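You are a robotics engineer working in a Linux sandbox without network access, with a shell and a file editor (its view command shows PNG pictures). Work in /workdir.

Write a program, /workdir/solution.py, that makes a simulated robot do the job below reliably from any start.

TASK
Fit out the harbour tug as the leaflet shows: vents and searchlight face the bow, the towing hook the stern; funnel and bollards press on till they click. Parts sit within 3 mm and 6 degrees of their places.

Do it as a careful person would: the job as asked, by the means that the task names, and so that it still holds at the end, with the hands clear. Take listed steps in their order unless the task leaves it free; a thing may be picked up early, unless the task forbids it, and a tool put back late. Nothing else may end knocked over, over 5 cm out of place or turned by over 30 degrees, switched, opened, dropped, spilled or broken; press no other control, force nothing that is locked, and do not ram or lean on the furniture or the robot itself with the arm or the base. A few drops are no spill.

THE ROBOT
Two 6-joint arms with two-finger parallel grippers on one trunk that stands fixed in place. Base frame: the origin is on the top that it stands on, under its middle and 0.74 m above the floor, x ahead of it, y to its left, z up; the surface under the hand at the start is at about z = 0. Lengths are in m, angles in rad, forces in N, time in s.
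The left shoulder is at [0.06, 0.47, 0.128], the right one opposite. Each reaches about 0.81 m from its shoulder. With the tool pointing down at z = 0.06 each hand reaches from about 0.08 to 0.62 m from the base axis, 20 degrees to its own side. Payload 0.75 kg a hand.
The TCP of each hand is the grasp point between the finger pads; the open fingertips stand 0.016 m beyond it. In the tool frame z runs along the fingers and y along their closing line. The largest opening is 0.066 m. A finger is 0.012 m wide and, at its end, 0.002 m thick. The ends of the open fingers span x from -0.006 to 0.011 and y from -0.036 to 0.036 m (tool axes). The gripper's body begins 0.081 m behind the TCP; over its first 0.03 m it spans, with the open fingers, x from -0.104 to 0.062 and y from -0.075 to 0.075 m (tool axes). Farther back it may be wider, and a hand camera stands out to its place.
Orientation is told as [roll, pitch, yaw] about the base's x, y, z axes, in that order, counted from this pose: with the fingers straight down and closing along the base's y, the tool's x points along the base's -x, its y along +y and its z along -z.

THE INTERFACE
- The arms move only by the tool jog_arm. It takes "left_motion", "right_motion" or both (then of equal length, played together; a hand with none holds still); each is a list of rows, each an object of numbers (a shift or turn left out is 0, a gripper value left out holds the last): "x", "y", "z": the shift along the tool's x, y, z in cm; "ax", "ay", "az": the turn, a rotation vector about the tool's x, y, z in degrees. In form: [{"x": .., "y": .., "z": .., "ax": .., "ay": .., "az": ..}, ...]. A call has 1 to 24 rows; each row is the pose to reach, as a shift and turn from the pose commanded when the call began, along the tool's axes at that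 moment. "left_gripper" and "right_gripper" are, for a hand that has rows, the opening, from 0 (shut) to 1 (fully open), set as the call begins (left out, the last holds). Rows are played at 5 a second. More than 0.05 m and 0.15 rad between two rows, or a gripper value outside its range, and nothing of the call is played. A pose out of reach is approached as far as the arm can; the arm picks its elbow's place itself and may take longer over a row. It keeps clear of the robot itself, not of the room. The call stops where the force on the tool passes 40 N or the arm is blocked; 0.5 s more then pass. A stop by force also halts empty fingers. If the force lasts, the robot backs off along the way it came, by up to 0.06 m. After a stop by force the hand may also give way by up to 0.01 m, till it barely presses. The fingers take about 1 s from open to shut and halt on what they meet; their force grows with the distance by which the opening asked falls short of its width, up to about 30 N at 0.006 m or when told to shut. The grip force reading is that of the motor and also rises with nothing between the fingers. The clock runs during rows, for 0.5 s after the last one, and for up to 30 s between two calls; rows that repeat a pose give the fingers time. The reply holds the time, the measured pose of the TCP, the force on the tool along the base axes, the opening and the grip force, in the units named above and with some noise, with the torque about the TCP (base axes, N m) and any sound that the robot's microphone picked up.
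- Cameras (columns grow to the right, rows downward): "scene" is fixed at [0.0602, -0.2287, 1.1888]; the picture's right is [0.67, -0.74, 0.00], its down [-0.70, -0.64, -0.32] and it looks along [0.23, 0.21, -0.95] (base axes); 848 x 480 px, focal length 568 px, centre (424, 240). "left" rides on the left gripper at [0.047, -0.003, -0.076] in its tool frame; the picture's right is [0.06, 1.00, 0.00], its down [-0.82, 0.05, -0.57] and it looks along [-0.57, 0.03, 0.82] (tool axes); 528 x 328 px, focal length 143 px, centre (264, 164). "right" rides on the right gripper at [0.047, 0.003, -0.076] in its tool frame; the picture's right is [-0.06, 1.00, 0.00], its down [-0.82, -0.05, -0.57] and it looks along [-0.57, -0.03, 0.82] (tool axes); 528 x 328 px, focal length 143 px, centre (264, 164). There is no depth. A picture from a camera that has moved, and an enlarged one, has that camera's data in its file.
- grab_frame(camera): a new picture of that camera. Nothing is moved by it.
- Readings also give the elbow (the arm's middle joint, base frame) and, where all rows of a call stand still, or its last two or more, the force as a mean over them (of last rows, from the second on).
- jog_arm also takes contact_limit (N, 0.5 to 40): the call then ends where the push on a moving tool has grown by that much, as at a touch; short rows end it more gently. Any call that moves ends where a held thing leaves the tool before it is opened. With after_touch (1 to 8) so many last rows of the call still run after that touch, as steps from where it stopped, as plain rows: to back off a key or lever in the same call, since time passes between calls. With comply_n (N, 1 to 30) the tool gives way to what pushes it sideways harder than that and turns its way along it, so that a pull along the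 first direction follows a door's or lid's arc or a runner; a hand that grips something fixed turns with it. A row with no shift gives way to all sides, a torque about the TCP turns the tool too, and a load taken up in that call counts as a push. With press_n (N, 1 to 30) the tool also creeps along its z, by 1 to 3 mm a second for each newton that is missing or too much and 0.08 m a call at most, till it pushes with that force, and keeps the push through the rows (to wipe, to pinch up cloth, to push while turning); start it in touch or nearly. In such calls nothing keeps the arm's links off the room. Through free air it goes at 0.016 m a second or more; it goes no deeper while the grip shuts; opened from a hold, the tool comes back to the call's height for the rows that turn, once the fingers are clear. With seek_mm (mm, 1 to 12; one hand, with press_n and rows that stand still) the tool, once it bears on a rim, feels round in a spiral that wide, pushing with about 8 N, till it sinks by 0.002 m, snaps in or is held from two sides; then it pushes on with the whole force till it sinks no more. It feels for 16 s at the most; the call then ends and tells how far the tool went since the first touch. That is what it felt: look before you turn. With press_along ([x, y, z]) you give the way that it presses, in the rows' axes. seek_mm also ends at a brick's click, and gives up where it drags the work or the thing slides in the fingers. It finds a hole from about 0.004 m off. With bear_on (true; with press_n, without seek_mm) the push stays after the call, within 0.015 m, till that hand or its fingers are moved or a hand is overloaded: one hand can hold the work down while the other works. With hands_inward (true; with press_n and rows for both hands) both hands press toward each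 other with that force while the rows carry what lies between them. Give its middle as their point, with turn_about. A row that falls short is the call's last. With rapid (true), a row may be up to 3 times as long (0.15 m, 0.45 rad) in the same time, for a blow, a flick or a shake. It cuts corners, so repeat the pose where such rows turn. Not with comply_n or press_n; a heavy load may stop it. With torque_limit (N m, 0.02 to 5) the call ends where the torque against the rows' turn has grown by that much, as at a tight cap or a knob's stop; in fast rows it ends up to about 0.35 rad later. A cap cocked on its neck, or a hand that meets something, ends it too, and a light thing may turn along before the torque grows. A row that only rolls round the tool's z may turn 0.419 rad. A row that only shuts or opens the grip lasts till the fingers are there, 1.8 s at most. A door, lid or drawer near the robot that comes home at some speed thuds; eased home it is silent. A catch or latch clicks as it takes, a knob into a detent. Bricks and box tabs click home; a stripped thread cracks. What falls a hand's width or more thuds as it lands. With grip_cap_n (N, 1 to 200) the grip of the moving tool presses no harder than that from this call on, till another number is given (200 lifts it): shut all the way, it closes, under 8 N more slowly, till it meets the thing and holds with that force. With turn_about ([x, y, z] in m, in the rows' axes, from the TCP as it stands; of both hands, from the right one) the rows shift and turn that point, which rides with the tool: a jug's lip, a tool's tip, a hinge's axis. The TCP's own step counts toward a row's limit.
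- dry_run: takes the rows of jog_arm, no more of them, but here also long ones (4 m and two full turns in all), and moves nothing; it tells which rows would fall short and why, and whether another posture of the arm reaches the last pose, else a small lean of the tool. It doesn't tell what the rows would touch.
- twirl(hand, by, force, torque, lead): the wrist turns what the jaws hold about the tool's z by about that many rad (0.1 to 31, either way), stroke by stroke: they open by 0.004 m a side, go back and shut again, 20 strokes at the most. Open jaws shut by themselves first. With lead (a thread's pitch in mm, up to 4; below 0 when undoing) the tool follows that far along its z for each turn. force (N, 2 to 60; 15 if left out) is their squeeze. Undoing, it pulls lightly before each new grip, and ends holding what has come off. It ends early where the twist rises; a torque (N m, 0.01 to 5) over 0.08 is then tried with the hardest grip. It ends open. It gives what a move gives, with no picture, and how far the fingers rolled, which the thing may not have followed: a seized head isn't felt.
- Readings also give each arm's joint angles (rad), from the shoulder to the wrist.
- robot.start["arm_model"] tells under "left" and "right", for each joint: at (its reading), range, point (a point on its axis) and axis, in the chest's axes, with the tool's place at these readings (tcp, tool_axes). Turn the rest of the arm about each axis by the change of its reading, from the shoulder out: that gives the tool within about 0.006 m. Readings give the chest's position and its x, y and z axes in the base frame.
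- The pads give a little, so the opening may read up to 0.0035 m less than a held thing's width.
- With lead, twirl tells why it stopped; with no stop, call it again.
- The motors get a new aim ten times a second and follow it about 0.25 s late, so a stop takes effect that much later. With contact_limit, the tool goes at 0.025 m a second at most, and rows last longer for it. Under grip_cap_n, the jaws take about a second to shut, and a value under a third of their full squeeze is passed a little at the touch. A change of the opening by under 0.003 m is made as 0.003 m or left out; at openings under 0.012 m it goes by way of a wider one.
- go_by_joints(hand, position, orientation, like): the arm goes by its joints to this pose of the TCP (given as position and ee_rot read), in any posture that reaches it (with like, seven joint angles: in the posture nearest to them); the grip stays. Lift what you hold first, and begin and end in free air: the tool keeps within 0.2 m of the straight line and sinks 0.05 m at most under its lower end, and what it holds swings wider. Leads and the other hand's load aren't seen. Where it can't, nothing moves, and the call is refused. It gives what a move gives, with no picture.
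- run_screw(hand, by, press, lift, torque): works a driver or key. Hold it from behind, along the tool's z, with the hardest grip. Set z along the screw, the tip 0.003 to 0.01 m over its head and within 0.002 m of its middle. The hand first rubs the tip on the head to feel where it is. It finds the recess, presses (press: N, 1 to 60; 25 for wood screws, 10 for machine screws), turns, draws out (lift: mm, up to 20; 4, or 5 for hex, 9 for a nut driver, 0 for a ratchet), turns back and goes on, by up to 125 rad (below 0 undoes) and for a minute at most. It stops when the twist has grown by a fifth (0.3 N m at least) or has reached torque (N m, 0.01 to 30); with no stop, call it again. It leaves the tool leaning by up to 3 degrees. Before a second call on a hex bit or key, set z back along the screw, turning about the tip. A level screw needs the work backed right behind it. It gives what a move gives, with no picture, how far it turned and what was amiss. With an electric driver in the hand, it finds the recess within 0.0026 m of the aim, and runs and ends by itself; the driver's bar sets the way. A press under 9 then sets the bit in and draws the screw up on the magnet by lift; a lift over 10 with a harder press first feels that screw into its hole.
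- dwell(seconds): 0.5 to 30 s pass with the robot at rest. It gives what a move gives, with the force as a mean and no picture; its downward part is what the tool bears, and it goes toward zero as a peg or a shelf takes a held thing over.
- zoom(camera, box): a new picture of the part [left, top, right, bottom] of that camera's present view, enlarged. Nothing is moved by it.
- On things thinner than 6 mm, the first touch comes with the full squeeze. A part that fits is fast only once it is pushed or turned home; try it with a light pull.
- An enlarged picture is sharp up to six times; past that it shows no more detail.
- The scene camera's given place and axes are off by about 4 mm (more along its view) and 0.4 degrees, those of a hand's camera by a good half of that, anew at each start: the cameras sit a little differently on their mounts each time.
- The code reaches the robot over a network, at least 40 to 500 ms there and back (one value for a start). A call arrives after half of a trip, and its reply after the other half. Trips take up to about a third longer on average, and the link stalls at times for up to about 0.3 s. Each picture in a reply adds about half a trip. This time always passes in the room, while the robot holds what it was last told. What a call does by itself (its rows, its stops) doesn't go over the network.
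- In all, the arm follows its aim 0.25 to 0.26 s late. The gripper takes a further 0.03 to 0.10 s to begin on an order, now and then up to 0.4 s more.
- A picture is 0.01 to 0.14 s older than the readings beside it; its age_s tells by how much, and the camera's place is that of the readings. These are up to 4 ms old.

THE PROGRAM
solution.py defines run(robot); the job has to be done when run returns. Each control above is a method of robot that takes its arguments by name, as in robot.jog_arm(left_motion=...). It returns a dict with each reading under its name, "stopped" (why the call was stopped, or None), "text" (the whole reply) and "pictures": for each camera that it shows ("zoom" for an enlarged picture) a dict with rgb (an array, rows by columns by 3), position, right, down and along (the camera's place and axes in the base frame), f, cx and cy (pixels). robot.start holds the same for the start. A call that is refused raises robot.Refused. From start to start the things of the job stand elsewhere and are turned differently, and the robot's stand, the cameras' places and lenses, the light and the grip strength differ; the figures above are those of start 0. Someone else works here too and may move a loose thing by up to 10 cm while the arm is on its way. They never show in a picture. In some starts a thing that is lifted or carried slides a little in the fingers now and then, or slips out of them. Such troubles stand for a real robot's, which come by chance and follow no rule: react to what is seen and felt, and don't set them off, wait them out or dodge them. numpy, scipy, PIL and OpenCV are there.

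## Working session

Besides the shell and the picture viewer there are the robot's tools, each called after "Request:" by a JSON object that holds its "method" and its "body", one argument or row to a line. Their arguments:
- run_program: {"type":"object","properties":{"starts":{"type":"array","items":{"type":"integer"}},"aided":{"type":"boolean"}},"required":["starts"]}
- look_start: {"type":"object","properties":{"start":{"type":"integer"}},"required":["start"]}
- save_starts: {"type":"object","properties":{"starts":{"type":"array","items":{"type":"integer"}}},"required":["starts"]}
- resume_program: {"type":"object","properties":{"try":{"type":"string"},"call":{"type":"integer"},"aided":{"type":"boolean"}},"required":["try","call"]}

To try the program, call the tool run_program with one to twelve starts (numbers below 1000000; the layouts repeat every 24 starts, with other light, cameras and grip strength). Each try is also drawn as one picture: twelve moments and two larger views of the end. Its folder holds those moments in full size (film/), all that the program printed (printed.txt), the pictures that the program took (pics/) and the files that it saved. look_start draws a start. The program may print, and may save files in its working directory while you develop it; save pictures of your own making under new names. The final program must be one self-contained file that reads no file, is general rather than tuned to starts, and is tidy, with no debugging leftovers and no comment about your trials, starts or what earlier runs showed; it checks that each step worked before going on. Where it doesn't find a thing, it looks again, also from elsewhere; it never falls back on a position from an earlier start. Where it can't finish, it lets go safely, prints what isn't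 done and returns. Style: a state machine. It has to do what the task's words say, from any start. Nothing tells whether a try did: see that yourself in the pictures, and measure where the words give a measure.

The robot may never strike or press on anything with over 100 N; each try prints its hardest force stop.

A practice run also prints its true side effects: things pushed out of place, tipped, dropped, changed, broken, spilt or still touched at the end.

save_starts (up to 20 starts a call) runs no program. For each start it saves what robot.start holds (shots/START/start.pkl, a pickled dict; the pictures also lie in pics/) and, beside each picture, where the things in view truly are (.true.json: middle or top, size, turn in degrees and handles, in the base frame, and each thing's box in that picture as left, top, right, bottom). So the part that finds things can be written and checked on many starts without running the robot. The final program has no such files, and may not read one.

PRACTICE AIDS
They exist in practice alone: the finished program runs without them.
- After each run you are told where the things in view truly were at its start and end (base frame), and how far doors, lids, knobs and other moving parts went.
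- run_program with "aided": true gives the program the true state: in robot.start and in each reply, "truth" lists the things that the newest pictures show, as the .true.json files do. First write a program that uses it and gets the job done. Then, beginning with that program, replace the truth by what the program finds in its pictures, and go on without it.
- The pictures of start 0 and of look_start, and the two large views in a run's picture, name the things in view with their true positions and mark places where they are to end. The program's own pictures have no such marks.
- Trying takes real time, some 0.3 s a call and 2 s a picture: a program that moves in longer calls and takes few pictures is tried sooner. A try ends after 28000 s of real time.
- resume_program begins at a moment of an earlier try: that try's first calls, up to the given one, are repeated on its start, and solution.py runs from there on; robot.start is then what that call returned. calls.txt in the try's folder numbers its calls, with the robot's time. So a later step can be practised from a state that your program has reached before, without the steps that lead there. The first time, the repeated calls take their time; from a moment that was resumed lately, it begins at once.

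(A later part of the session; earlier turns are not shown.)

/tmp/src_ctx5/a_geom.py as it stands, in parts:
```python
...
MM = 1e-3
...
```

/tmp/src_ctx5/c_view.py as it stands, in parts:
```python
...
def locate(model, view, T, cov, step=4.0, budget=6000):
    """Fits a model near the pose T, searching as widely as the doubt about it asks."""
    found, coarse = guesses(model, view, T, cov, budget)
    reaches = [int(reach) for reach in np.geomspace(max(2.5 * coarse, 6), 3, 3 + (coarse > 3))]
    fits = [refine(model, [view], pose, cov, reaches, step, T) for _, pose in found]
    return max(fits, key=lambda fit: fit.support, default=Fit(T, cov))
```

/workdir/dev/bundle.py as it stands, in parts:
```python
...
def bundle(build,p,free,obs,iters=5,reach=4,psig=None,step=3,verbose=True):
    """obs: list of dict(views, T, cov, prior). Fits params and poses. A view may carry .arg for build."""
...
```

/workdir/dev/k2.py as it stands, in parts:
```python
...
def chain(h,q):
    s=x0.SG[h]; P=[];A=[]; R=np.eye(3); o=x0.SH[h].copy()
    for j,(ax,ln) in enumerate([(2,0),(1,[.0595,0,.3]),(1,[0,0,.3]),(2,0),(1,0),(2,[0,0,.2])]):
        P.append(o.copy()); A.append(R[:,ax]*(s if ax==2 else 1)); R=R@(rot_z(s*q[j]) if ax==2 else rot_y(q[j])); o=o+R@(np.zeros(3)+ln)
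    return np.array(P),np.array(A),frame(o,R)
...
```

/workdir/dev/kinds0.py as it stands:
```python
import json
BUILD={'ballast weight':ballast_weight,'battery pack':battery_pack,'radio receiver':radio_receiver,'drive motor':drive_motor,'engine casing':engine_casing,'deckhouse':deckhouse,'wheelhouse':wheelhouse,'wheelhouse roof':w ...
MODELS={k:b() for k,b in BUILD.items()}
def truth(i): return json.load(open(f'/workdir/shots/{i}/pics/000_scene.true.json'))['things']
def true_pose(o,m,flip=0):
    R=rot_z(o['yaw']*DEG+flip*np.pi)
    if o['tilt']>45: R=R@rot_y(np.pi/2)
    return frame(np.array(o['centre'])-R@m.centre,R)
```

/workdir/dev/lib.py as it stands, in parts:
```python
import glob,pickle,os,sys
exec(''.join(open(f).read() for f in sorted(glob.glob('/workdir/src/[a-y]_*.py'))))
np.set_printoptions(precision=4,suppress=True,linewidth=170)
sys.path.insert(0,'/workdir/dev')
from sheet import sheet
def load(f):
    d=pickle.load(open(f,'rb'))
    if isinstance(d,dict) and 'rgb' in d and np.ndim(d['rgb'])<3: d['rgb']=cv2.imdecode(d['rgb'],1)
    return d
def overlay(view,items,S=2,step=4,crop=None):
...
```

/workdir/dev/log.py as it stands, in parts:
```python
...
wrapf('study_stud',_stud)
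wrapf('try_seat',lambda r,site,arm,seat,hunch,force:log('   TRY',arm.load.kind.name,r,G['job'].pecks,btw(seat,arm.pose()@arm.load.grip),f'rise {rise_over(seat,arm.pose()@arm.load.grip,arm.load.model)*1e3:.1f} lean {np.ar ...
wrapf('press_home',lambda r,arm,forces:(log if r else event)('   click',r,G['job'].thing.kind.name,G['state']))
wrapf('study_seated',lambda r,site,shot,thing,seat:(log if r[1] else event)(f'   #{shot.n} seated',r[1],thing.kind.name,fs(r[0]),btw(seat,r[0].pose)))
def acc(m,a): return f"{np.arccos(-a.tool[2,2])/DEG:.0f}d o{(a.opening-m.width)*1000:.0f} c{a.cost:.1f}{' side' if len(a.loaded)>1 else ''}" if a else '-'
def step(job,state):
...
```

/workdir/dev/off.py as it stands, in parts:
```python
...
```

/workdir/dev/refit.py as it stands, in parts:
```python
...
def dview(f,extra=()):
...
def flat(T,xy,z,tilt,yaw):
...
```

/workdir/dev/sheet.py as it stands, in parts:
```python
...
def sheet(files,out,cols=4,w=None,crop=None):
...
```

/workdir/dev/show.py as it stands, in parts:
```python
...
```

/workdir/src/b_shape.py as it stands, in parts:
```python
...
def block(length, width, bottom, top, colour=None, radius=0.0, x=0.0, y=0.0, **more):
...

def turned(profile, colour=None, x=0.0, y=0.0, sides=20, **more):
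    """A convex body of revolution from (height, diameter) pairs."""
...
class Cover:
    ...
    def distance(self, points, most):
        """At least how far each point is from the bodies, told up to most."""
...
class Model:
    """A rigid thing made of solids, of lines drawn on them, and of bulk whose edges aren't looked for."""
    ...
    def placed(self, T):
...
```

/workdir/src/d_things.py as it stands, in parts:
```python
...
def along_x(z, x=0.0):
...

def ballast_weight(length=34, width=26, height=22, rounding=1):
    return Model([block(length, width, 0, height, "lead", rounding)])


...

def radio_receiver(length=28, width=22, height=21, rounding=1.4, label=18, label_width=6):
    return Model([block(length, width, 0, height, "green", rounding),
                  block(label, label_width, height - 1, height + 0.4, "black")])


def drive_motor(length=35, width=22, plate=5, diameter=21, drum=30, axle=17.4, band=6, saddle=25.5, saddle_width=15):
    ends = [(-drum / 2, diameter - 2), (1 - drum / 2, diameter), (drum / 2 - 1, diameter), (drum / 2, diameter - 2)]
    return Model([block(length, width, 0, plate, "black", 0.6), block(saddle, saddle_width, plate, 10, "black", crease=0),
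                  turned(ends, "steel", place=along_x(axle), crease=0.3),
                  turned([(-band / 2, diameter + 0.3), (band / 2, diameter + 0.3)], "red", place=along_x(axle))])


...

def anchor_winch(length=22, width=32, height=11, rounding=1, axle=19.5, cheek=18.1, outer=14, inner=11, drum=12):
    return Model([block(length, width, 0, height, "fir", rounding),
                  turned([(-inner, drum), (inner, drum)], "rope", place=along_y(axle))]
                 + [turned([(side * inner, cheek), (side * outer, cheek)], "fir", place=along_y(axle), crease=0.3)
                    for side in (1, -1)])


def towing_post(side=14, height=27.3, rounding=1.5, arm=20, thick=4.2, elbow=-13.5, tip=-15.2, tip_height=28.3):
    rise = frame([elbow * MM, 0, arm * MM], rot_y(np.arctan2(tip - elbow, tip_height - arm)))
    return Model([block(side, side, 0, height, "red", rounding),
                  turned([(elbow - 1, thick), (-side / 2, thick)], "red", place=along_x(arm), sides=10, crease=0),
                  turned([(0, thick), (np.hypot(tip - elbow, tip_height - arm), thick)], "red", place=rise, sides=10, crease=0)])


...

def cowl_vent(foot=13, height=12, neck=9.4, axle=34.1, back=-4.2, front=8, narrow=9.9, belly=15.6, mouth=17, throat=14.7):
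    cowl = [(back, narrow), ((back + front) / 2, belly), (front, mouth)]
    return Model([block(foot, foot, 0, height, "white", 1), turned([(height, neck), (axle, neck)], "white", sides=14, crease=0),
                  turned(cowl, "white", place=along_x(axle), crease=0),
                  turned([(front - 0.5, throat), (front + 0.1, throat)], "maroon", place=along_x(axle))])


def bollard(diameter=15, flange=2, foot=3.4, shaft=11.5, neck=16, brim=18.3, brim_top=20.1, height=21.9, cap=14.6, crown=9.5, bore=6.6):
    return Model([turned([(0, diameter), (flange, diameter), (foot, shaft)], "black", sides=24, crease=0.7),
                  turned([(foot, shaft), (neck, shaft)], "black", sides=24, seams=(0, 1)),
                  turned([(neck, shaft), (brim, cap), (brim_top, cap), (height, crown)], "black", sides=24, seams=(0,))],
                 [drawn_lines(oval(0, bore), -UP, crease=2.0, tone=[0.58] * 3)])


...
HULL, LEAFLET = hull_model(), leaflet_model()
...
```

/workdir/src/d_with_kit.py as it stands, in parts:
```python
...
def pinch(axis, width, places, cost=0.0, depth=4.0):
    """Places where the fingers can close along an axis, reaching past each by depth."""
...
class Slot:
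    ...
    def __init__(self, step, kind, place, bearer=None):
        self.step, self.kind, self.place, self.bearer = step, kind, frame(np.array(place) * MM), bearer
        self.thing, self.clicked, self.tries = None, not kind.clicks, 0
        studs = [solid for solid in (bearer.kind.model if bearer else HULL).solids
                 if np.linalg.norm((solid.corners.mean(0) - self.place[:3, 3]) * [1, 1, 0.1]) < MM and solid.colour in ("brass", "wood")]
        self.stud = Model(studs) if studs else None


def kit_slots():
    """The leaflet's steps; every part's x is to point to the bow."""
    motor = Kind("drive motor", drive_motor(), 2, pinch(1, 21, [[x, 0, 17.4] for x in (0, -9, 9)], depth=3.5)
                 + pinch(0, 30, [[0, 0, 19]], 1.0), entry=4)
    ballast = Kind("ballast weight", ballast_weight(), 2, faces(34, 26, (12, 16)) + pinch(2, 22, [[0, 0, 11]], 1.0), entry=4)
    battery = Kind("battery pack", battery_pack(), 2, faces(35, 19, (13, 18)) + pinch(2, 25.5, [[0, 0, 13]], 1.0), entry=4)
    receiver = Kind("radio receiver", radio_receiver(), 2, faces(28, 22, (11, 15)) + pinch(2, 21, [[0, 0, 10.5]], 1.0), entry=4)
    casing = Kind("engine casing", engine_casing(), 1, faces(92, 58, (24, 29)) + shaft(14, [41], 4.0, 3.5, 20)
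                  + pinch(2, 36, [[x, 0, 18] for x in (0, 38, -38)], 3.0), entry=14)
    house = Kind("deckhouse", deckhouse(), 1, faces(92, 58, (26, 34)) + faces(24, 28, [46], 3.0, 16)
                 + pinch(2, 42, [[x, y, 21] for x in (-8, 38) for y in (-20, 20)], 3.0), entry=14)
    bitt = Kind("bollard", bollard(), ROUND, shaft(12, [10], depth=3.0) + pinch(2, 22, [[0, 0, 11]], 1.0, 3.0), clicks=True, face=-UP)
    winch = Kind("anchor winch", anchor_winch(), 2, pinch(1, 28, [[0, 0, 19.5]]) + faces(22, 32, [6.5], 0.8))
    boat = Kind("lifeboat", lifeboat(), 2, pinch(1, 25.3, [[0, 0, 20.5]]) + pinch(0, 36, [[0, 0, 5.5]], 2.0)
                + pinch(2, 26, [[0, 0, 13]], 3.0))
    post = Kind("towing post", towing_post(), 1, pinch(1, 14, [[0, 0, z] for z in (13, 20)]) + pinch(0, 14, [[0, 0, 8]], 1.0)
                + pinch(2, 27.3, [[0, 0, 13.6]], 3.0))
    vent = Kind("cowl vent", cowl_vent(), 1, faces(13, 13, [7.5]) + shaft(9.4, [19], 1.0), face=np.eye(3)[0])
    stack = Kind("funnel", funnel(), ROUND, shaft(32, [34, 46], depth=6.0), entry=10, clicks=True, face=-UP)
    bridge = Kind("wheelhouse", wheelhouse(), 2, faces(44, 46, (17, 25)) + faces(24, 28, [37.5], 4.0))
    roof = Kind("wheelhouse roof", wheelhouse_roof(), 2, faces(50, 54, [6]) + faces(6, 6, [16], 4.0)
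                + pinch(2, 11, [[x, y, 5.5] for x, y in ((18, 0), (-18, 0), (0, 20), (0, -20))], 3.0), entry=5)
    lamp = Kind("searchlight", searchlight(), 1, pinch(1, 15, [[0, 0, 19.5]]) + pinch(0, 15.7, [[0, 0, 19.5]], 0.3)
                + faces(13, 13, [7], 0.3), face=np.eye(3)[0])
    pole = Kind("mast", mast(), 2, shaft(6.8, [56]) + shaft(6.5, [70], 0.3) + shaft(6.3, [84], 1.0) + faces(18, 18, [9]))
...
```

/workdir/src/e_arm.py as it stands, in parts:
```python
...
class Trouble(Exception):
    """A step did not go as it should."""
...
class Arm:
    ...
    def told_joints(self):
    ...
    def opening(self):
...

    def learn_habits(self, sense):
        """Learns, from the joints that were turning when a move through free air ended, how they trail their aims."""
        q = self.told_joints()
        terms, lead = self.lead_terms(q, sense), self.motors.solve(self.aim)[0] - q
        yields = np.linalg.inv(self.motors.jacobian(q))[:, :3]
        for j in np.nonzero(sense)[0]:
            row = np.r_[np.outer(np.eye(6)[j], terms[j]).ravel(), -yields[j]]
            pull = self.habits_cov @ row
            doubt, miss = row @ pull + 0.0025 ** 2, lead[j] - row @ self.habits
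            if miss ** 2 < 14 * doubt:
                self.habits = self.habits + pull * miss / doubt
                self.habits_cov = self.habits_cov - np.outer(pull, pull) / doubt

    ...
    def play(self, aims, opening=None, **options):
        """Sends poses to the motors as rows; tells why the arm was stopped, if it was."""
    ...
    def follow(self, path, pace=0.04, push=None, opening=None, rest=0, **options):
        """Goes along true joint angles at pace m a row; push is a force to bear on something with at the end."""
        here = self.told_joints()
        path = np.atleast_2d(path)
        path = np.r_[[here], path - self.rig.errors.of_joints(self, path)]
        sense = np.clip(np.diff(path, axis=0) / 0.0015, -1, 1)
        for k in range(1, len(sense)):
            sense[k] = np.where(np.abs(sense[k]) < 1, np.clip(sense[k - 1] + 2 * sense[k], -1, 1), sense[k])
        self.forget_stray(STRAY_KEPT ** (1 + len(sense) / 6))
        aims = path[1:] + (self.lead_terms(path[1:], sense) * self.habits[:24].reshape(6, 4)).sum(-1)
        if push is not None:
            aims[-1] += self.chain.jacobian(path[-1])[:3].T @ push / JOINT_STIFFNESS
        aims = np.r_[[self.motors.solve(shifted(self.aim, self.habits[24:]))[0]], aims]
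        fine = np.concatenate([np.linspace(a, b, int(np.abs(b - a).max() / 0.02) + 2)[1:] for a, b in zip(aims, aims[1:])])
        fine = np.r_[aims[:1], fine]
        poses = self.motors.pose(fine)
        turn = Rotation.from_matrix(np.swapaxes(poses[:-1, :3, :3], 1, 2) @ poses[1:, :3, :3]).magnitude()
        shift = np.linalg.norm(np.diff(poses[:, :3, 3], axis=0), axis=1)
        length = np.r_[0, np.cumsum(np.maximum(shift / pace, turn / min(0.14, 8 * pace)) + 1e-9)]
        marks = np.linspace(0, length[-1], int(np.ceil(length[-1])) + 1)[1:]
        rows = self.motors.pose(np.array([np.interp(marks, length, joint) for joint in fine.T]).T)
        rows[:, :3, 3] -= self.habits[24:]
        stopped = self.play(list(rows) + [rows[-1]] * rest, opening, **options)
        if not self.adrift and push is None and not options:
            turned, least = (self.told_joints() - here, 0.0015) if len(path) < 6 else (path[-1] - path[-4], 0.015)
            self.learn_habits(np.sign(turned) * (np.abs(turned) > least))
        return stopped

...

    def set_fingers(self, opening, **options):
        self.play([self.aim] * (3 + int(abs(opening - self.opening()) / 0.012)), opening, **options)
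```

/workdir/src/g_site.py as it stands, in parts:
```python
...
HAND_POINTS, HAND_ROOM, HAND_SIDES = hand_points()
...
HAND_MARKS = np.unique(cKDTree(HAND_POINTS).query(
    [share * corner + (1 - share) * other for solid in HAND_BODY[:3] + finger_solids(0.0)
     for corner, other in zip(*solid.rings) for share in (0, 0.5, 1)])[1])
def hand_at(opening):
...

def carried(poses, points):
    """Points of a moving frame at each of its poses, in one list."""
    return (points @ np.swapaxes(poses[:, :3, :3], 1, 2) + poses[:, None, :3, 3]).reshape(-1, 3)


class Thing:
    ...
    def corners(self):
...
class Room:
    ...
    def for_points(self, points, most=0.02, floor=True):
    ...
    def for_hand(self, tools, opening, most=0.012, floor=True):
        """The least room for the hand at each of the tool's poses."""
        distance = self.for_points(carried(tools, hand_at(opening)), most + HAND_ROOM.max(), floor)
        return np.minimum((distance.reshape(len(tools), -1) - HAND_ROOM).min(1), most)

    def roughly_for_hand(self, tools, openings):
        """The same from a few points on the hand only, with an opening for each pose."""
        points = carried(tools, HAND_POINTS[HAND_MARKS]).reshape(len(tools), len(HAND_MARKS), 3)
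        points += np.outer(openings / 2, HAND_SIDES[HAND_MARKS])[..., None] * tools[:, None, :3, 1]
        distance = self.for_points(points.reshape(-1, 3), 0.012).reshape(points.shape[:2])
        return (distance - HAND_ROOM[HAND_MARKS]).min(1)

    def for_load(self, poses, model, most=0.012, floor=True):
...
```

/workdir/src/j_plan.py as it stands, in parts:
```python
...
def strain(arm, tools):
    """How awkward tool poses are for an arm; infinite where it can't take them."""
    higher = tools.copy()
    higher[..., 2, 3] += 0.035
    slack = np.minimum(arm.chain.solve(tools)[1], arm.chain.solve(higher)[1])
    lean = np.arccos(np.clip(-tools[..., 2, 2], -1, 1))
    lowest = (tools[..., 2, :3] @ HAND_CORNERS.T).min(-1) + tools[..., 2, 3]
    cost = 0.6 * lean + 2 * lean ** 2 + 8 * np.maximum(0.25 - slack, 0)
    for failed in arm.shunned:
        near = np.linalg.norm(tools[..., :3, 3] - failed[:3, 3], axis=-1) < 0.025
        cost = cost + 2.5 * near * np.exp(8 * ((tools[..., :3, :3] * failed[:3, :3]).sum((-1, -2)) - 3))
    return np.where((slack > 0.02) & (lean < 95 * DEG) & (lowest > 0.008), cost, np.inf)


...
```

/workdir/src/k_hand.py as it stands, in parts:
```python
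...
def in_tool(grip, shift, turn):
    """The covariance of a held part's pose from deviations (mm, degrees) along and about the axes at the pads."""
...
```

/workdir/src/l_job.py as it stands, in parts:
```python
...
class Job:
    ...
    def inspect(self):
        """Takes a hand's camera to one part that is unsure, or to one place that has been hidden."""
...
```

```bash
cd /workdir && cat dev/b2.py; cat dev/refit.py | head -40; C=3 python3 dev/show.py 022_start4 228 230 231 240 241 242 244 245 267
```

```text
from off import *
bol=bollard
K=KIND['bollard']; obs=[]; m=bol(); FL=frame([0,0,.022],rot_x(np.pi)); R=[]
for i in (1,2,3,4,6,7,9,10,11):
    run=f'021_start{i}/'; job=load_ck(None,sorted(glob.glob(f'runs/{run}ck/*_choose.pkl'))[0])[0]
    for t in job.site.things:
        if t.kind.name!='bollard' or (i,t.seen) in((2,102),(2,108)): continue
        if (i,t.seen) in((9,49),(7,124)): t.pose=t.pose@FL
        sh=OShot(glob.glob(f'runs/{run}d/{t.seen:03d}_*.pkl')[0]); S=Search(job.site,sh,[t]); cov=level_doubt(t.pose,2,.5,.5,4)
        f,g=(S.confirm(K,T,level_doubt(T,2,.5,.5,4)) for T in (t.pose,t.pose@FL)); R.append(f'{f.support:.2f}/{g.support:.2f}:{g.score/f.score:.2f}')
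        if f.support>.65: obs.append(dict(views=[S.view],T=f.pose,prior=t.pose,cov=cov,min=.3))
print(' '.join(R))
p={k:float(v.default) for k,v in inspect.signature(bol).parameters.items()}; b=lambda q:bol(**q)
for reach in (5,4,3): p,sd=bundle(b,p,[k for k in p if k not in('diameter',)],obs,2,reach,verbose=False,psig={k:1. for k in p})
print(len(obs),np.round(np.percentile([o['sup'] for o in obs],[10,50]),2),', '.join(f'{k}={v:.2f}' for k,v in p.items()))
from lib import *
from bundle import bundle, show
import inspect
exec(open('dev/kinds0.py').read())
def dview(f,extra=()):
    d=load(f); B=HULL.placed(d['hull'])+standing_things()+list(extra)
    if d['leaflet'] is not None: B+=LEAFLET.placed(d['leaflet'])
    if d['tool'] is not None: B+=[(s,d['tool']) for s in finger_solids(d['opening'])]
    v=View(d,d['est'],B); v.d=d; v.name=f; return v
def flat(T,xy,z,tilt,yaw):
    A=adjoint(frame((0,0,0),T[:3,:3].T)); return A@spread([xy,xy,z],[tilt,tilt,yaw])@A.T
def params(name): return {k:float(v.default) for k,v in inspect.signature(BUILD[name]).parameters.items()}
def gather(name):
    m=MODELS[name]; obs=[]
    for f in sorted(glob.glob('runs/012_*/d/p*.pkl')):
        o=load(f)['thing']
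        if o['name']!=name: continue
        st=int(f.split('start')[1].split('/')[0]); v=dview(f,[x for t in truth(st) if t['name'] in MODELS and np.linalg.norm(np.subtract(t['centre'],o['centre']))>.005 for x in MODELS[t['name']].placed(true_pose(t,MODELS[t['name']]))])
        Ts=[true_pose(o,m,k) for k in (np.arange(0,2,1/6) if name=='deck bollard' else (0,.5,1,1.5) if o['tilt']>45 else (0,))]
        fits=[(locate(m,v,T,flat(T,3,.7,.3,8 if name=='deck bollard' else 1.5),3,1500),T) for T in Ts]
        r,T=max(fits,key=lambda x:x[0].support)
        if r.support>.3 and r.count>40: obs.append(dict(views=[v],T=r.pose,prior=T,cov=flat(T,3,.7,.3,8 if name=='deck bollard' else 1.5),min=.3))
    return obs
if __name__=='__main__':
    ims=[]
    for name in BUILD:
        if sys.argv[1:] and not any(a in name for a in sys.argv[1:]): continue
        p=params(name); b=lambda q:BUILD[name](**q); obs=gather(name)
        for reach in (7,4,3): p,sd=bundle(b,p,list(p),obs,2,reach,verbose=False,psig={k:1. for k in p})
        print(name,len(obs),np.round(np.percentile([o['sup'] for o in obs],[10,50]),2),', '.join(f'{k}={v:.1f}' for k,v in p.items()))
        obs.sort(key=lambda o:-o['views'][0].pose[2,2]); m=b(p)
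        ims+=[overlay(o['views'][0],[(m,o['T'])],1,5,(300,300)) for o in obs[:int(os.environ.get('N',2))]]
    sheet(ims,'t1.png',6 if len(ims)<25 else 8,None if len(ims)<25 else 240)
```

View /workdir/t1.png

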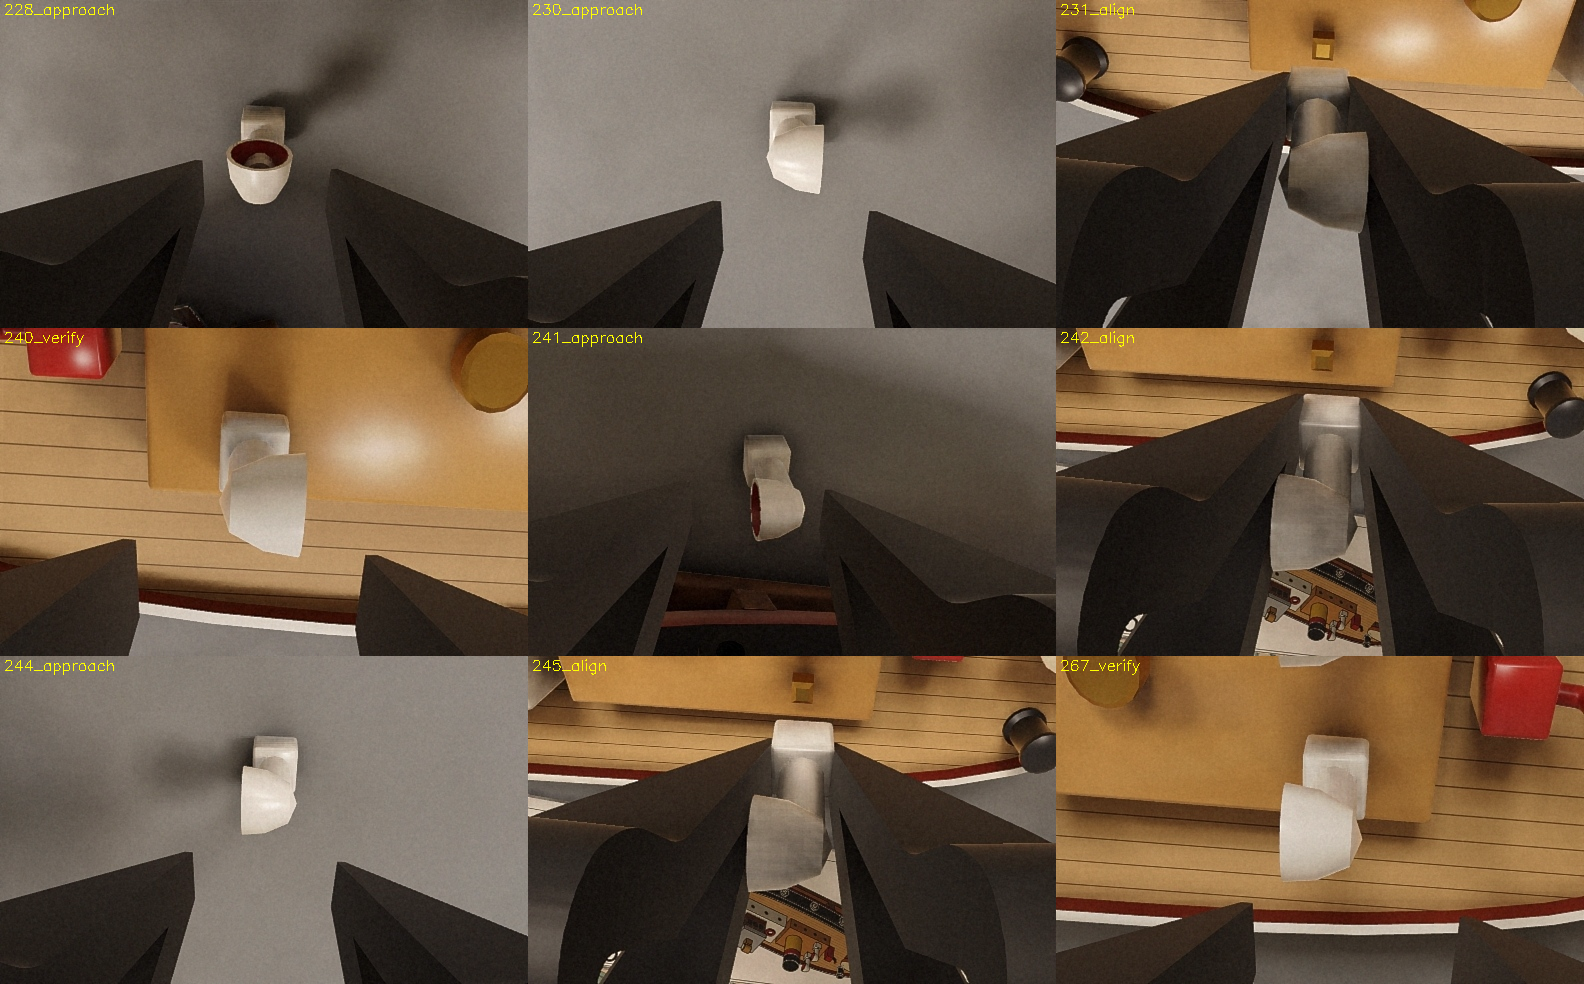

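```bash
cd /workdir && cat > dev/refit2.py <<'EOF'
# refit2.py "RUNGLOB ..." kind-substring : refits a model's sizes from approach / in-hand / seated pictures of runs
from off import *
FUNC={'drive motor':drive_motor,'ballast weight':ballast_weight,'battery pack':battery_pack,'radio receiver':radio_receiver,'engine casing':engine_casing,'deckhouse':deckhouse,'bollard':bollard,'anchor winch':anchor_winch,'lifeboat':lifeboat,'towing post':towing_post,'cowl vent':cowl_vent,'funnel':funnel,'wheelhouse':wheelhouse,'wheelhouse roof':wheelhouse_roof,'searchlight':searchlight,'mast':mast}
def gather2(runs,name,most=60):
    m=KIND[name].model; fs=[]
    for r in runs.split():
        for run in sorted(glob.glob(f'runs/{r}*_start*' if 'start' not in r else f'runs/{r}')):
            txt=open(run+'/log.txt').read().split('\n'); cur=None; k=0
            for l in txt:
                w=l.split()
                if len(w)>3 and w[1]=='approach': cur=name if l.split(w[2])[1].strip().rsplit(' w',1)[0].startswith(name+' left') or l.split(w[2])[1].strip().startswith(name+' right') else None; k=0
                if cur and len(w)>3 and any(x.startswith('#') for x in w[1:3]):
                    i=[j for j,x in enumerate(w[:3]) if x.startswith('#')][0]
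                    if w[i+1] in('grip','seated') or w[i+1]=='confirm' and f'confirm {name} sup' in l:
                        k+=w[i+1]=='grip'
                        if w[i+1]!='grip' or k<3: fs+=glob.glob(f'{run}/d/{int(w[i][1:]):03d}_*.pkl')
    fs=sorted(set(fs)); obs=[]
    for f in fs[::len(fs)//most+1]:
        d=load(f); me=[t for t in d['things'] if t[5]]
        if not me or me[0][0]!=name: continue
        me=me[0]; v=dview(f,[x for t in d['things'] if not t[5] and t[4] is None for x in KIND[t[0]].model.placed(t[1])])
        if me[4] is not None: T=d['tool']@me[4]; cov=in_tool(me[4],(2,.3,2),(1,4,1)); how='hand'
        else: T=me[1]; cov=flat(T,2,.7,.4,3); how='seat' if me[3] is not None else 'table'
        r=locate(m,v,T,cov,3,3000)
        if r.support>.35 and r.count>40: obs.append(dict(views=[v],T=r.pose,prior=T,cov=cov,min=.3,how=how,sup=r.support))
    return obs
def stats(obs): return ' '.join(f"{h}:{sum(o['how']==h for o in obs)}x{np.round(np.percentile([o['sup'] for o in obs if o['how']==h] or [0],[10,50]),2)}" for h in('table','hand','seat'))
if __name__=='__main__':
    ims=[]
    for name in FUNC:
        if not any(a==name or a in name.split()[-1] for a in sys.argv[2:]): continue
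        F=FUNC[name]; p={k:float(v.default) for k,v in inspect.signature(F).parameters.items()}; b=lambda q:F(**q); obs=gather2(sys.argv[1],name)
        if not obs: continue
        print(name,'before',stats(obs)); p0=dict(p); free=[k for k in p if k not in os.environ.get('FIX','').split()]
        for reach in (7,5,3): p,sd=bundle(b,p,free,obs,2,reach,verbose=False,psig={k:.7 for k in p})
        print('   after',stats(obs),', '.join(f'{k}={v:.1f}'+(f'({v-p0[k]:+.1f})' if abs(v-p0[k])>.25 else '') for k,v in p.items())); m=b(p)
        obs.sort(key=lambda o:o['sup']); N=int(os.environ.get('N',6))
        ims+=[overlay(o['views'][0],[(m,o['T'])],1,5,(300,300)) for o in obs[::max(len(obs)//N,1)][:N]]
    sheet(ims,'t1.png',6,None if len(ims)<25 else 240)
EOF
python3 - <<'EOF'
import re
s=open('/workdir/src/d_things.py').read()
old=s[s.index('def cowl_vent'):s.index('def bollard')]
new='''def cowl_vent(foot=13, height=12, neck=9.4, axle=34.1, tip=-6.5, back=-4.2, narrow=9.9, middle=1.9, belly=15.6, front=8,
              mouth=17, throat=14.7):
    cowl = [(tip, 0.5), (back, narrow), (middle, belly), (front, mouth)]
    return Model([block(foot, foot, 0, height, "white", 1), turned([(height, neck), (axle, neck)], "white", sides=14, crease=0),
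                  turned(cowl, "white", place=along_x(axle), crease=0),
                  turned([(front - 0.5, throat), (front + 0.1, throat)], "maroon", place=along_x(axle))])


'''
open('/workdir/src/d_things.py','w').write(s.replace(old,new))
EOF
N=12 python3 dev/refit2.py 022 vent
```

```text
cowl vent before table:4x[0.69 0.76] hand:7x[0.57 0.64] seat:2x[0.65 0.65]
   after table:4x[0.72 0.77] hand:7x[0.65 0.73] seat:2x[0.68 0.69] foot=13.0, height=13.1(+1.1), neck=9.6, axle=34.3, tip=-6.1(+0.4), back=-4.1, narrow=9.7, middle=1.8, belly=15.6, front=8.1, mouth=17.1, throat=14.9
```

View /workdir/t1.png

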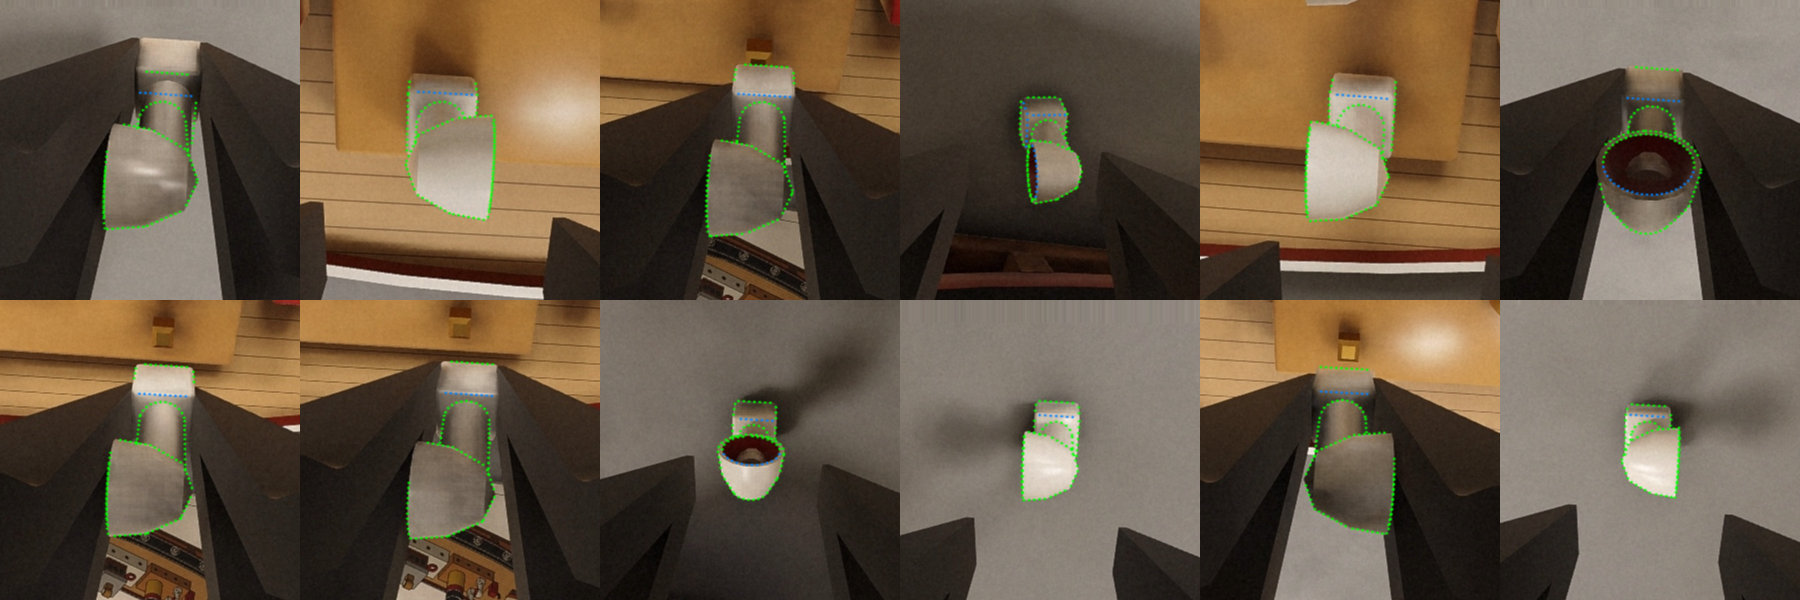

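```bash
cd /workdir && python3 - <<'EOF'
s=open('/workdir/src/d_things.py').read()
s=s.replace('''foot=13, height=12, neck=9.4, axle=34.1, tip=-6.5, back=-4.2, narrow=9.9, middle=1.9, belly=15.6, front=8,
              mouth=17, throat=14.7''','''foot=13, height=13, neck=9.6, axle=34.3, tip=-6.1, back=-4.1, narrow=9.7, middle=1.8, belly=15.6, front=8.1,
              mouth=17.1, throat=14.9''')
open('/workdir/src/d_things.py','w').write(s)
EOF
N=3 python3 dev/refit2.py 022 motor weight pack receiver casing deckhouse bollard winch lifeboat post
```

```text
drive motor before table:3x[0.68 0.79] hand:6x[0.69 0.77] seat:3x[0.79 0.82]
   after table:3x[0.69 0.77] hand:6x[0.73 0.82] seat:3x[0.79 0.84] length=35.2, width=22.1, plate=7.0(+2.0), diameter=21.0, drum=30.1, axle=17.2, band=6.1, saddle=27.7(+2.2), saddle_width=15.5(+0.5)
ballast weight before table:4x[0.71 0.86] hand:8x[0.81 0.85] seat:5x[0.81 0.84]
   after table:4x[0.68 0.83] hand:8x[0.76 0.77] seat:5x[0.86 0.87] length=33.8, width=25.6(-0.4), height=22.0, rounding=1.0
battery pack before table:3x[0.76 0.83] hand:6x[0.76 0.84] seat:3x[0.71 0.83]
   after table:3x[0.71 0.77] hand:6x[0.73 0.8 ] seat:3x[0.7  0.81] length=34.1(-0.7), width=18.4, height=24.6(-0.8), rounding=1.1(-1.4), strap=5.5
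radio receiver before table:3x[0.75 0.77] hand:6x[0.79 0.84] seat:3x[0.83 0.84]
   after table:3x[0.74 0.79] hand:6x[0.8  0.83] seat:3x[0.86 0.86] length=28.0, width=21.9, height=22.2(+1.2), rounding=1.9(+0.5), label=17.8, label_width=5.9
engine casing before table:3x[0.81 0.82] hand:6x[0.67 0.7 ] seat:3x[0.72 0.76]
   after table:3x[0.83 0.83] hand:6x[0.66 0.7 ] seat:3x[0.73 0.76] length=92.7(+0.7), width=58.5(+0.5), height=35.9, rounding=2.0(+0.8), funnel=19.8, vent=-24.2, vent_side=18.1, port=25.0, pitch=23.0
deckhouse before table:4x[0.9  0.91] hand:6x[0.82 0.86] seat:3x[0.89 0.89]
   after table:4x[0.89 0.92] hand:6x[0.82 0.86] seat:3x[0.89 0.9 ] length=92.4(+0.4), width=58.2, height=41.0(-1.0), rounding=1.0(-0.3), tenon=16.1, tenon_length=24.1, tenon_width=28.1, buoy=-28.1, outside=18.8, inside=9.7, port=29.7, pitch=30.6
bollard before table:13x[0.71 0.76] hand:21x[0.62 0.67] seat:7x[0.66 0.69]
   after table:13x[0.69 0.73] hand:21x[0.66 0.72] seat:7x[0.68 0.75] diameter=14.9, flange=2.0, foot=3.5, shaft=11.9(+0.4), neck=15.5(-0.5), brim=19.8(+1.5), brim_top=20.0, height=21.9, cap=15.0(+0.4), crown=9.6, bore=6.6
anchor winch before table:2x[0.64 0.66] hand:4x[0.67 0.67] seat:2x[0.69 0.7 ]
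   after table:2x[0.66 0.66] hand:4x[0.68 0.68] seat:2x[0.71 0.71] length=22.0, width=32.1, height=10.7(-0.3), rounding=1.3(+0.3), axle=19.2(-0.3), cheek=18.6(+0.5), outer=14.1, inner=11.1, drum=12.0
lifeboat before table:5x[0.92 0.96] hand:2x[0.77 0.79] seat:1x[0.93 0.93]
   after table:5x[0.93 0.96] hand:2x[0.77 0.79] seat:1x[0.93 0.93] length=56.1, width=25.4, chock=36.1, chock_width=17.6(-0.4), keel=10.9, keel_length=45.0, keel_width=19.0, bilge=15.4, bilge_length=52.2, bilge_width=23.5(-0.7), sheer=21.9, ridge=26.0, ridge_length=36.0, ridge_width=4.0, fullness=0.8
towing post before table:1x[0.89 0.89] hand:2x[0.78 0.81] seat:1x[0.77 0.77]
   after table:1x[0.87 0.87] hand:2x[0.8  0.82] seat:1x[0.82 0.82] side=14.0, height=28.1(+0.8), rounding=2.2(+0.7), arm=19.9, thick=4.1, elbow=-13.1(+0.4), tip=-15.1, tip_height=28.8(+0.5)
```

View /workdir/t1.png

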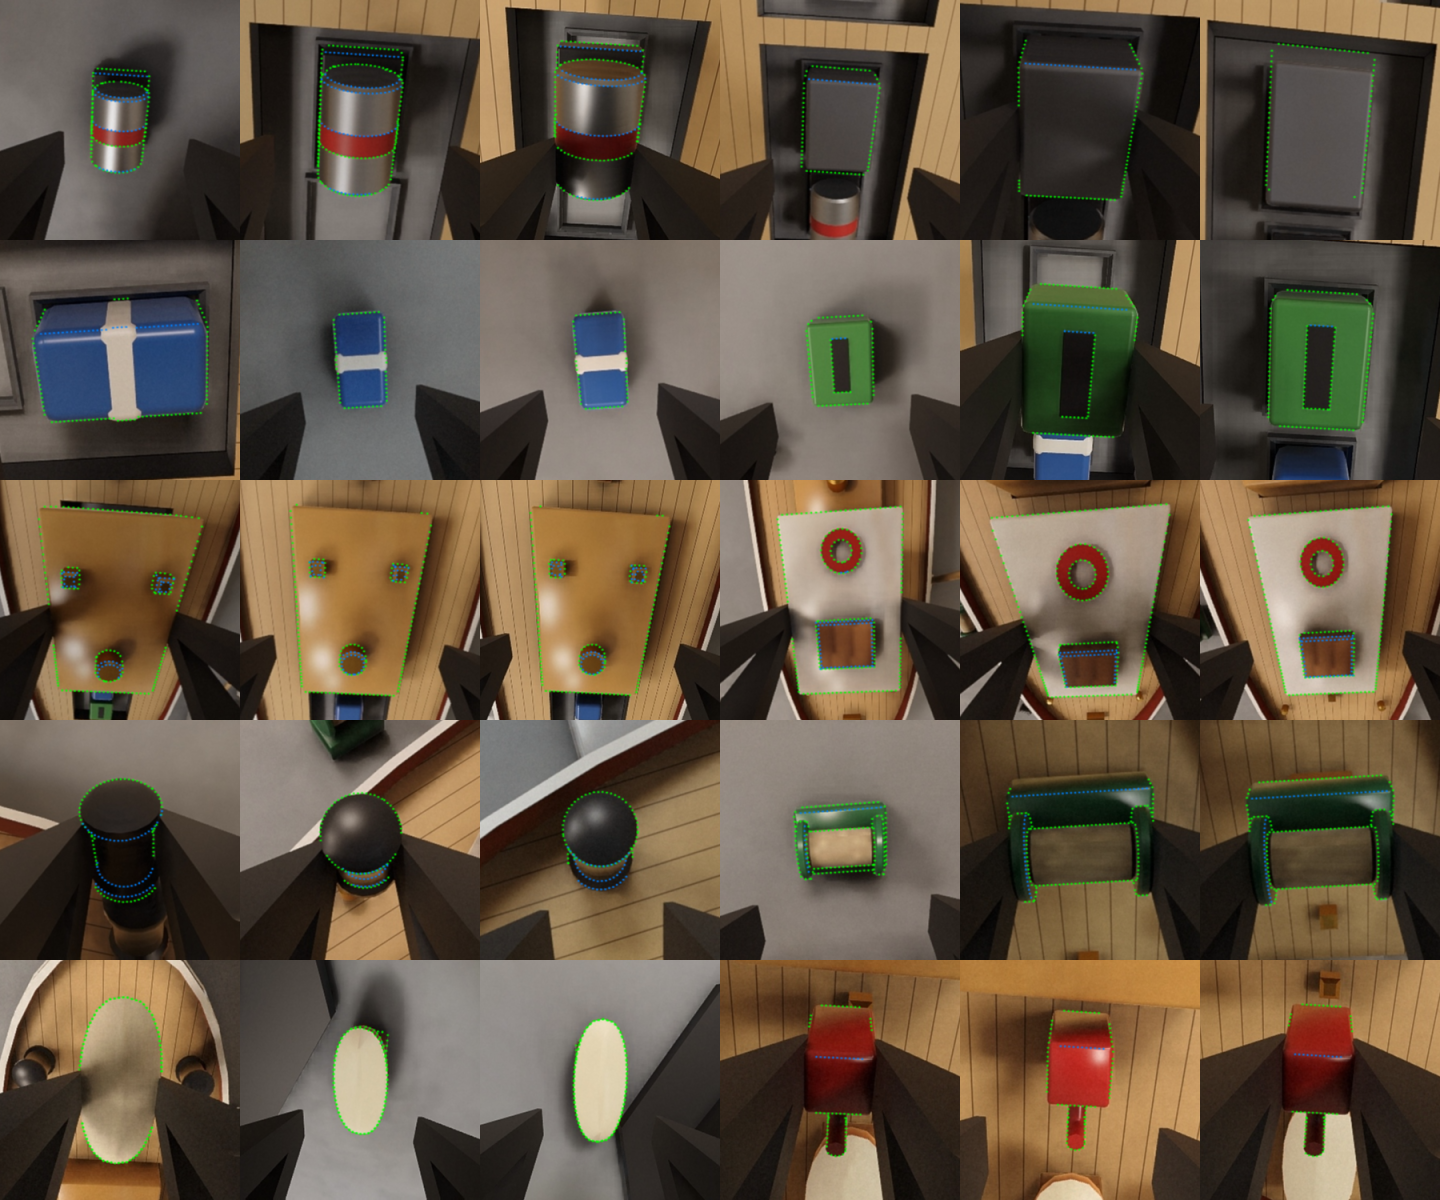

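```bash
cd /workdir && cp -r src /tmp/src_022 && python3 - <<'EOF'
def sub(path,*pairs):
    s=open('/workdir/src/'+path).read()
    for old,new in pairs:
        assert s.count(old)==1,(path,old,s.count(old))
        s=s.replace(old,new)
    open('/workdir/src/'+path,'w').write(s)
sub('d_things.py',
('length=35, width=22, plate=5, diameter=21, drum=30, axle=17.4, band=6, saddle=25.5, saddle_width=15','length=35, width=22, plate=7, diameter=21, drum=30, axle=17.3, band=6, saddle=27.5, saddle_width=15.5'),
('length=28, width=22, height=21, rounding=1.4','length=28, width=22, height=22, rounding=1.8'),
('length=34, width=26, height=22, rounding=1)','length=33.9, width=25.8, height=22, rounding=1)'),
('side=14, height=27.3, rounding=1.5, arm=20, thick=4.2, elbow=-13.5, tip=-15.2, tip_height=28.3','side=14, height=28, rounding=2, arm=20, thick=4.2, elbow=-13.2, tip=-15.2, tip_height=28.7'),
('diameter=15, flange=2, foot=3.4, shaft=11.5, neck=16, brim=18.3, brim_top=20.1, height=21.9, cap=14.6, crown=9.5, bore=6.6','diameter=15, flange=2, foot=3.5, shaft=11.9, neck=15.5, brim=20, height=22, cap=15, crown=9.6, bore=6.6'),
('(brim, cap), (brim_top, cap), (height, crown)','(brim, cap), (height, crown)'),
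('axle=19.5, cheek=18.1','axle=19.3, cheek=18.5'))
sub('d_with_kit.py',
('''        self.thing, self.clicked, self.tries = None, not kind.clicks, 0
        studs = [solid for solid in (bearer.kind.model if bearer else HULL).solids
                 if np.linalg.norm((solid.corners.mean(0) - self.place[:3, 3]) * [1, 1, 0.1]) < MM and solid.colour in ("brass", "wood")]
        self.stud = Model(studs) if studs else None
''','''        self.thing, self.clicked, self.reviewed = None, not kind.clicks, False
        self.tries = self.presses = 0
'''),
('pinch(2, 21, [[0, 0, 10.5]], 1.0), entry=4)','pinch(2, 22, [[0, 0, 11]], 1.0), entry=4)'),
('pinch(2, 27.3, [[0, 0, 13.6]], 3.0)','pinch(2, 28, [[0, 0, 14]], 3.0)'))
sub('e_arm.py',
('''    def learn_habits(self, sense):
        """Learns, from the joints that were turning when a move through free air ended, how they trail their aims."""
''','''    def learn_habits(self, sense, stuck):
        """Learns how the joints trail their aims, from those that turned or stuck as a move through free air ended."""
'''),
('if miss ** 2 < 14 * doubt:','if miss ** 2 < 14 * doubt and (not stuck[j] or miss * sense[j] > 0):'),
('''        here = self.told_joints()
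        path = np.atleast_2d(path)
''','''        if self.adrift:
            raise Trouble("the arm was stopped")
        here, path = self.told_joints(), np.atleast_2d(path)
'''),
('''            self.learn_habits(np.sign(turned) * (np.abs(turned) > least))
''','''            stuck = (np.abs(turned) <= least) & (np.abs(path[-1] - here) > 0.002) & (len(path) < 6)
            self.learn_habits(np.where(stuck, np.sign(path[-1] - here), np.sign(turned) * (np.abs(turned) > least)), stuck)
'''),
('''    def set_fingers(self, opening, **options):
        self.play([self.aim] * (3 + int(abs(opening - self.opening()) / 0.012)), opening, **options)
''','''    def set_fingers(self, opening):
        for _ in range(3):
            if not self.play([self.aim] * (3 + int(abs(opening - self.opening()) / 0.012)), opening):
                break
'''))
sub('g_site.py',
('''def carried(poses, points):''','''def off_the_feet(points):
    """How far points are from the zones round the arms' feet into which the robot doesn't take its hands."""
    radial = np.hypot(points[:, 0] - 0.06, np.abs(points[:, 1]) - 0.47) - 0.105
    return np.hypot(np.maximum(radial, 0), np.maximum(points[:, 2] - 0.075, 0)) - 0.014


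def carried(poses, points):'''),
('''        distance = self.for_points(carried(tools, hand_at(opening)), most + HAND_ROOM.max(), floor)
        return np.minimum((distance.reshape(len(tools), -1) - HAND_ROOM).min(1), most)
''','''        points, shape = carried(tools, hand_at(opening)), (len(tools), len(HAND_ROOM))
        room = self.for_points(points, most + HAND_ROOM.max(), floor).reshape(shape) - HAND_ROOM
        return np.minimum(room, off_the_feet(points).reshape(shape)).min(1, initial=most)
'''),
('''        distance = self.for_points(points.reshape(-1, 3), 0.012).reshape(points.shape[:2])
        return (distance - HAND_ROOM[HAND_MARKS]).min(1)
''','''        points, shape = points.reshape(-1, 3), points.shape[:2]
        room = self.for_points(points, 0.012).reshape(shape) - HAND_ROOM[HAND_MARKS]
        return np.minimum(room, off_the_feet(points).reshape(shape)).min(1)
'''))
sub('j_plan.py',
('''    cost = 0.6 * lean + 2 * lean ** 2 + 8 * np.maximum(0.25 - slack, 0)
''','''    reach = np.linalg.norm(tools[..., :2, 3] - arm.chain.base[:2, 3], axis=-1)
    cost = 0.6 * lean + 2 * lean ** 2 + 8 * np.maximum(0.25 - slack, 0) + 10 * np.maximum(reach - 0.56, 0)
'''))
EOF
sed -i 's/np.arccos(-a.tool\[2,2\])/np.arccos(min(-a.tool[2,2],1))/; s/np.arccos(-arm.pose()\[2,2\])/np.arccos(min(-arm.pose()[2,2],1))/' dev/log.py
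grep -n "tint0\.[012]" runs/022_start*/log.txt | cut -c1-140 | head -30
```

```text
runs/022_start0/log.txt:88: 149.1    #119 grip sup0.70 n340 tint0.21 sh0.98 s64 [ 0.2 -0.  -1.7 -0.6  0.1 -0.1] w 19.6
runs/022_start0/log.txt:114: 170.6    #125 grip sup0.88 n186 tint0.12 sh1.00 s51 [ 0.1  0.2 -0.6  0.2 -0.4 -0.2] w 25.5
runs/022_start0/log.txt:124: 176.5    #127 grip sup0.85 n144 tint0.14 sh1.00 s38 [-0.1 -0.4  0.1 -0.3 -1.1 -0.1] w 25.5
runs/022_start0/log.txt:145: 191.1    #133 grip sup0.82 n182 tint0.17 sh1.00 s48 [-1.6  0.2  1.3 -0.7 -3.5 -0.2] w 25.5
runs/022_start0/log.txt:155: 196.7    #135 grip sup0.86 n144 tint0.12 sh1.00 s38 [-0.3 -0.3  0.3 -0.6 -0.8 -0.2] w 25.5
runs/022_start0/log.txt:350: 400.4    #179 confirm bollard sup0.84 n123 tint0.06 sh1.00 s16 [-0.8  0.2 -2.4  2.1  1.1 -0. ]
runs/022_start0/log.txt:632: 959.2    #471 grip sup0.63 n182 tint0.29 sh0.92 s26 [  2.   -0.3  -2.8   1.1 -14.    1.9] w 12.2
runs/022_start3/log.txt:312: 371.4    #105 grip sup0.90 n165 tint0.24 sh0.92 s39 [-0.1  0.   0.6 -0.  -0.5 -0.2] w 11.4
runs/022_start3/log.txt:350: 423.3    #113 confirm bollard sup0.01 n126 tint0.02 sh1.00 s-96 [-0.3 -1.7  0.  -0.  -0.  -0.2]
runs/022_start4/log.txt:268: 339.2    #151 grip sup0.82 n136 tint0.25 sh0.88 s30 [ 1.   0.1 -1.  -0.   1.6  0.2] w 11.2
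runs/022_start4/log.txt:304: 378.2    #158 seated True bollard sup0.69 n200 tint0.18 sh1.00 s20 [-0.2 -0.3  1.8  0.3 -0.5 -2.8]
runs/022_start4/log.txt:409: 482.4    #176 grip sup0.69 n126 tint0.15 sh0.86 s15 [ 0.2 -0.1  1.   0.1 -3.6 -0. ] w 11.6
runs/022_start4/log.txt:568: 607.5    #201 seated True bollard sup0.65 n166 tint0.28 sh0.98 s26 [ 0.1 -0.3  0.4 -0.  -0.1 -0.2]
runs/022_start4/log.txt:639: 664.2    #215 grip sup0.84 n235 tint0.29 sh0.97 s103 [ 0.  -0.  -0.2  0.   0.3 -0.1] w 23.0
runs/022_start4/log.txt:659: 684.7    #219 grip sup0.85 n129 tint0.24 sh1.00 s35 [-0.2 -0.  -0.2 -0.   0.8  0.1] w 12.8
runs/022_start4/log.txt:670: 689.8    #222 grip sup0.78 n128 tint0.20 sh1.00 s28 [ 0.1 -0.  -0.2  0.3  0.   0.1] w 12.8
runs/022_start4/log.txt:679: 694.8    #223 grip sup0.77 n129 tint0.23 sh1.00 s29 [-0.1  0.1  0.1  0.1  0.1  0.3] w 12.8
runs/022_start4/log.txt:688: 699.8    #224 grip sup0.76 n130 tint0.27 sh1.00 s31 [-0.2  0.   0.1  0.   0.4  0.1] w 12.8
runs/022_start4/log.txt:697: 704.8    #225 grip sup0.81 n108 tint0.18 sh0.91 s25 [-0.1  0.   0.1  0.   0.2  0. ] w 12.8
runs/022_start4/log.txt:717: 727.8    #229 grip sup0.68 n243 tint0.04 sh1.00 s30 [ 0.6 -0.1 -0.3 -0.3 -0.7 -0.2] w 12.4
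runs/022_start4/log.txt:737: 747.7    #231 grip sup0.74 n202 tint0.08 sh0.99 s36 [-0.4 -0.1  0.7  0.6  0.1 -0.3] w 12.0
runs/022_start4/log.txt:749: 753.2    #235 grip sup0.75 n199 tint0.04 sh1.00 s34 [-0.  -0.   0.1  0.1  0.1  0. ] w 12.0
runs/022_start4/log.txt:758: 757.9    #236 grip sup0.77 n198 tint0.04 sh0.99 s35 [-0.1 -0.   0.1  0.  -0.  -0. ] w 12.0
runs/022_start4/log.txt:767: 762.9    #237 grip sup0.78 n183 tint0.03 sh0.97 s33 [-0.4 -0.  -0.   0.  -0.9 -0. ] w 12.0
runs/022_start4/log.txt:823: 811.4    #249 grip sup0.67 n213 tint0.26 sh1.00 s42 [-0.1 -0.1  0.2  0.   0.1  0.2] w 12.0
runs/022_start4/log.txt:850: 826.0    #252 grip sup0.67 n214 tint0.28 sh1.00 s43 [-0.   0.   0.1 -0.1  0.  -0. ] w 12.0
runs/022_start4/log.txt:902: 851.7    #261 grip sup0.66 n212 tint0.28 sh1.00 s41 [-0.  0.  0. -0.  0. -0.] w 12.0
runs/022_start4/log.txt:929: 866.5    #264 grip sup0.65 n198 tint0.18 sh0.99 s29 [-0.   0.1  0.2 -0.  -0.1  0.1] w 12.0
runs/022_start4/log.txt:939: 876.4    #268 confirm funnel sup0.88 n289 tint0.22 sh1.00 s187 [-0.5 -0.1  0.2 -0.   0.   0.2]
runs/022_start4/log.txt:946: 878.7    #271 confirm funnel sup0.88 n283 tint0.24 sh1.00 s188 [-0.3  0.2  0.  -0.1  0.1  0. ]
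```

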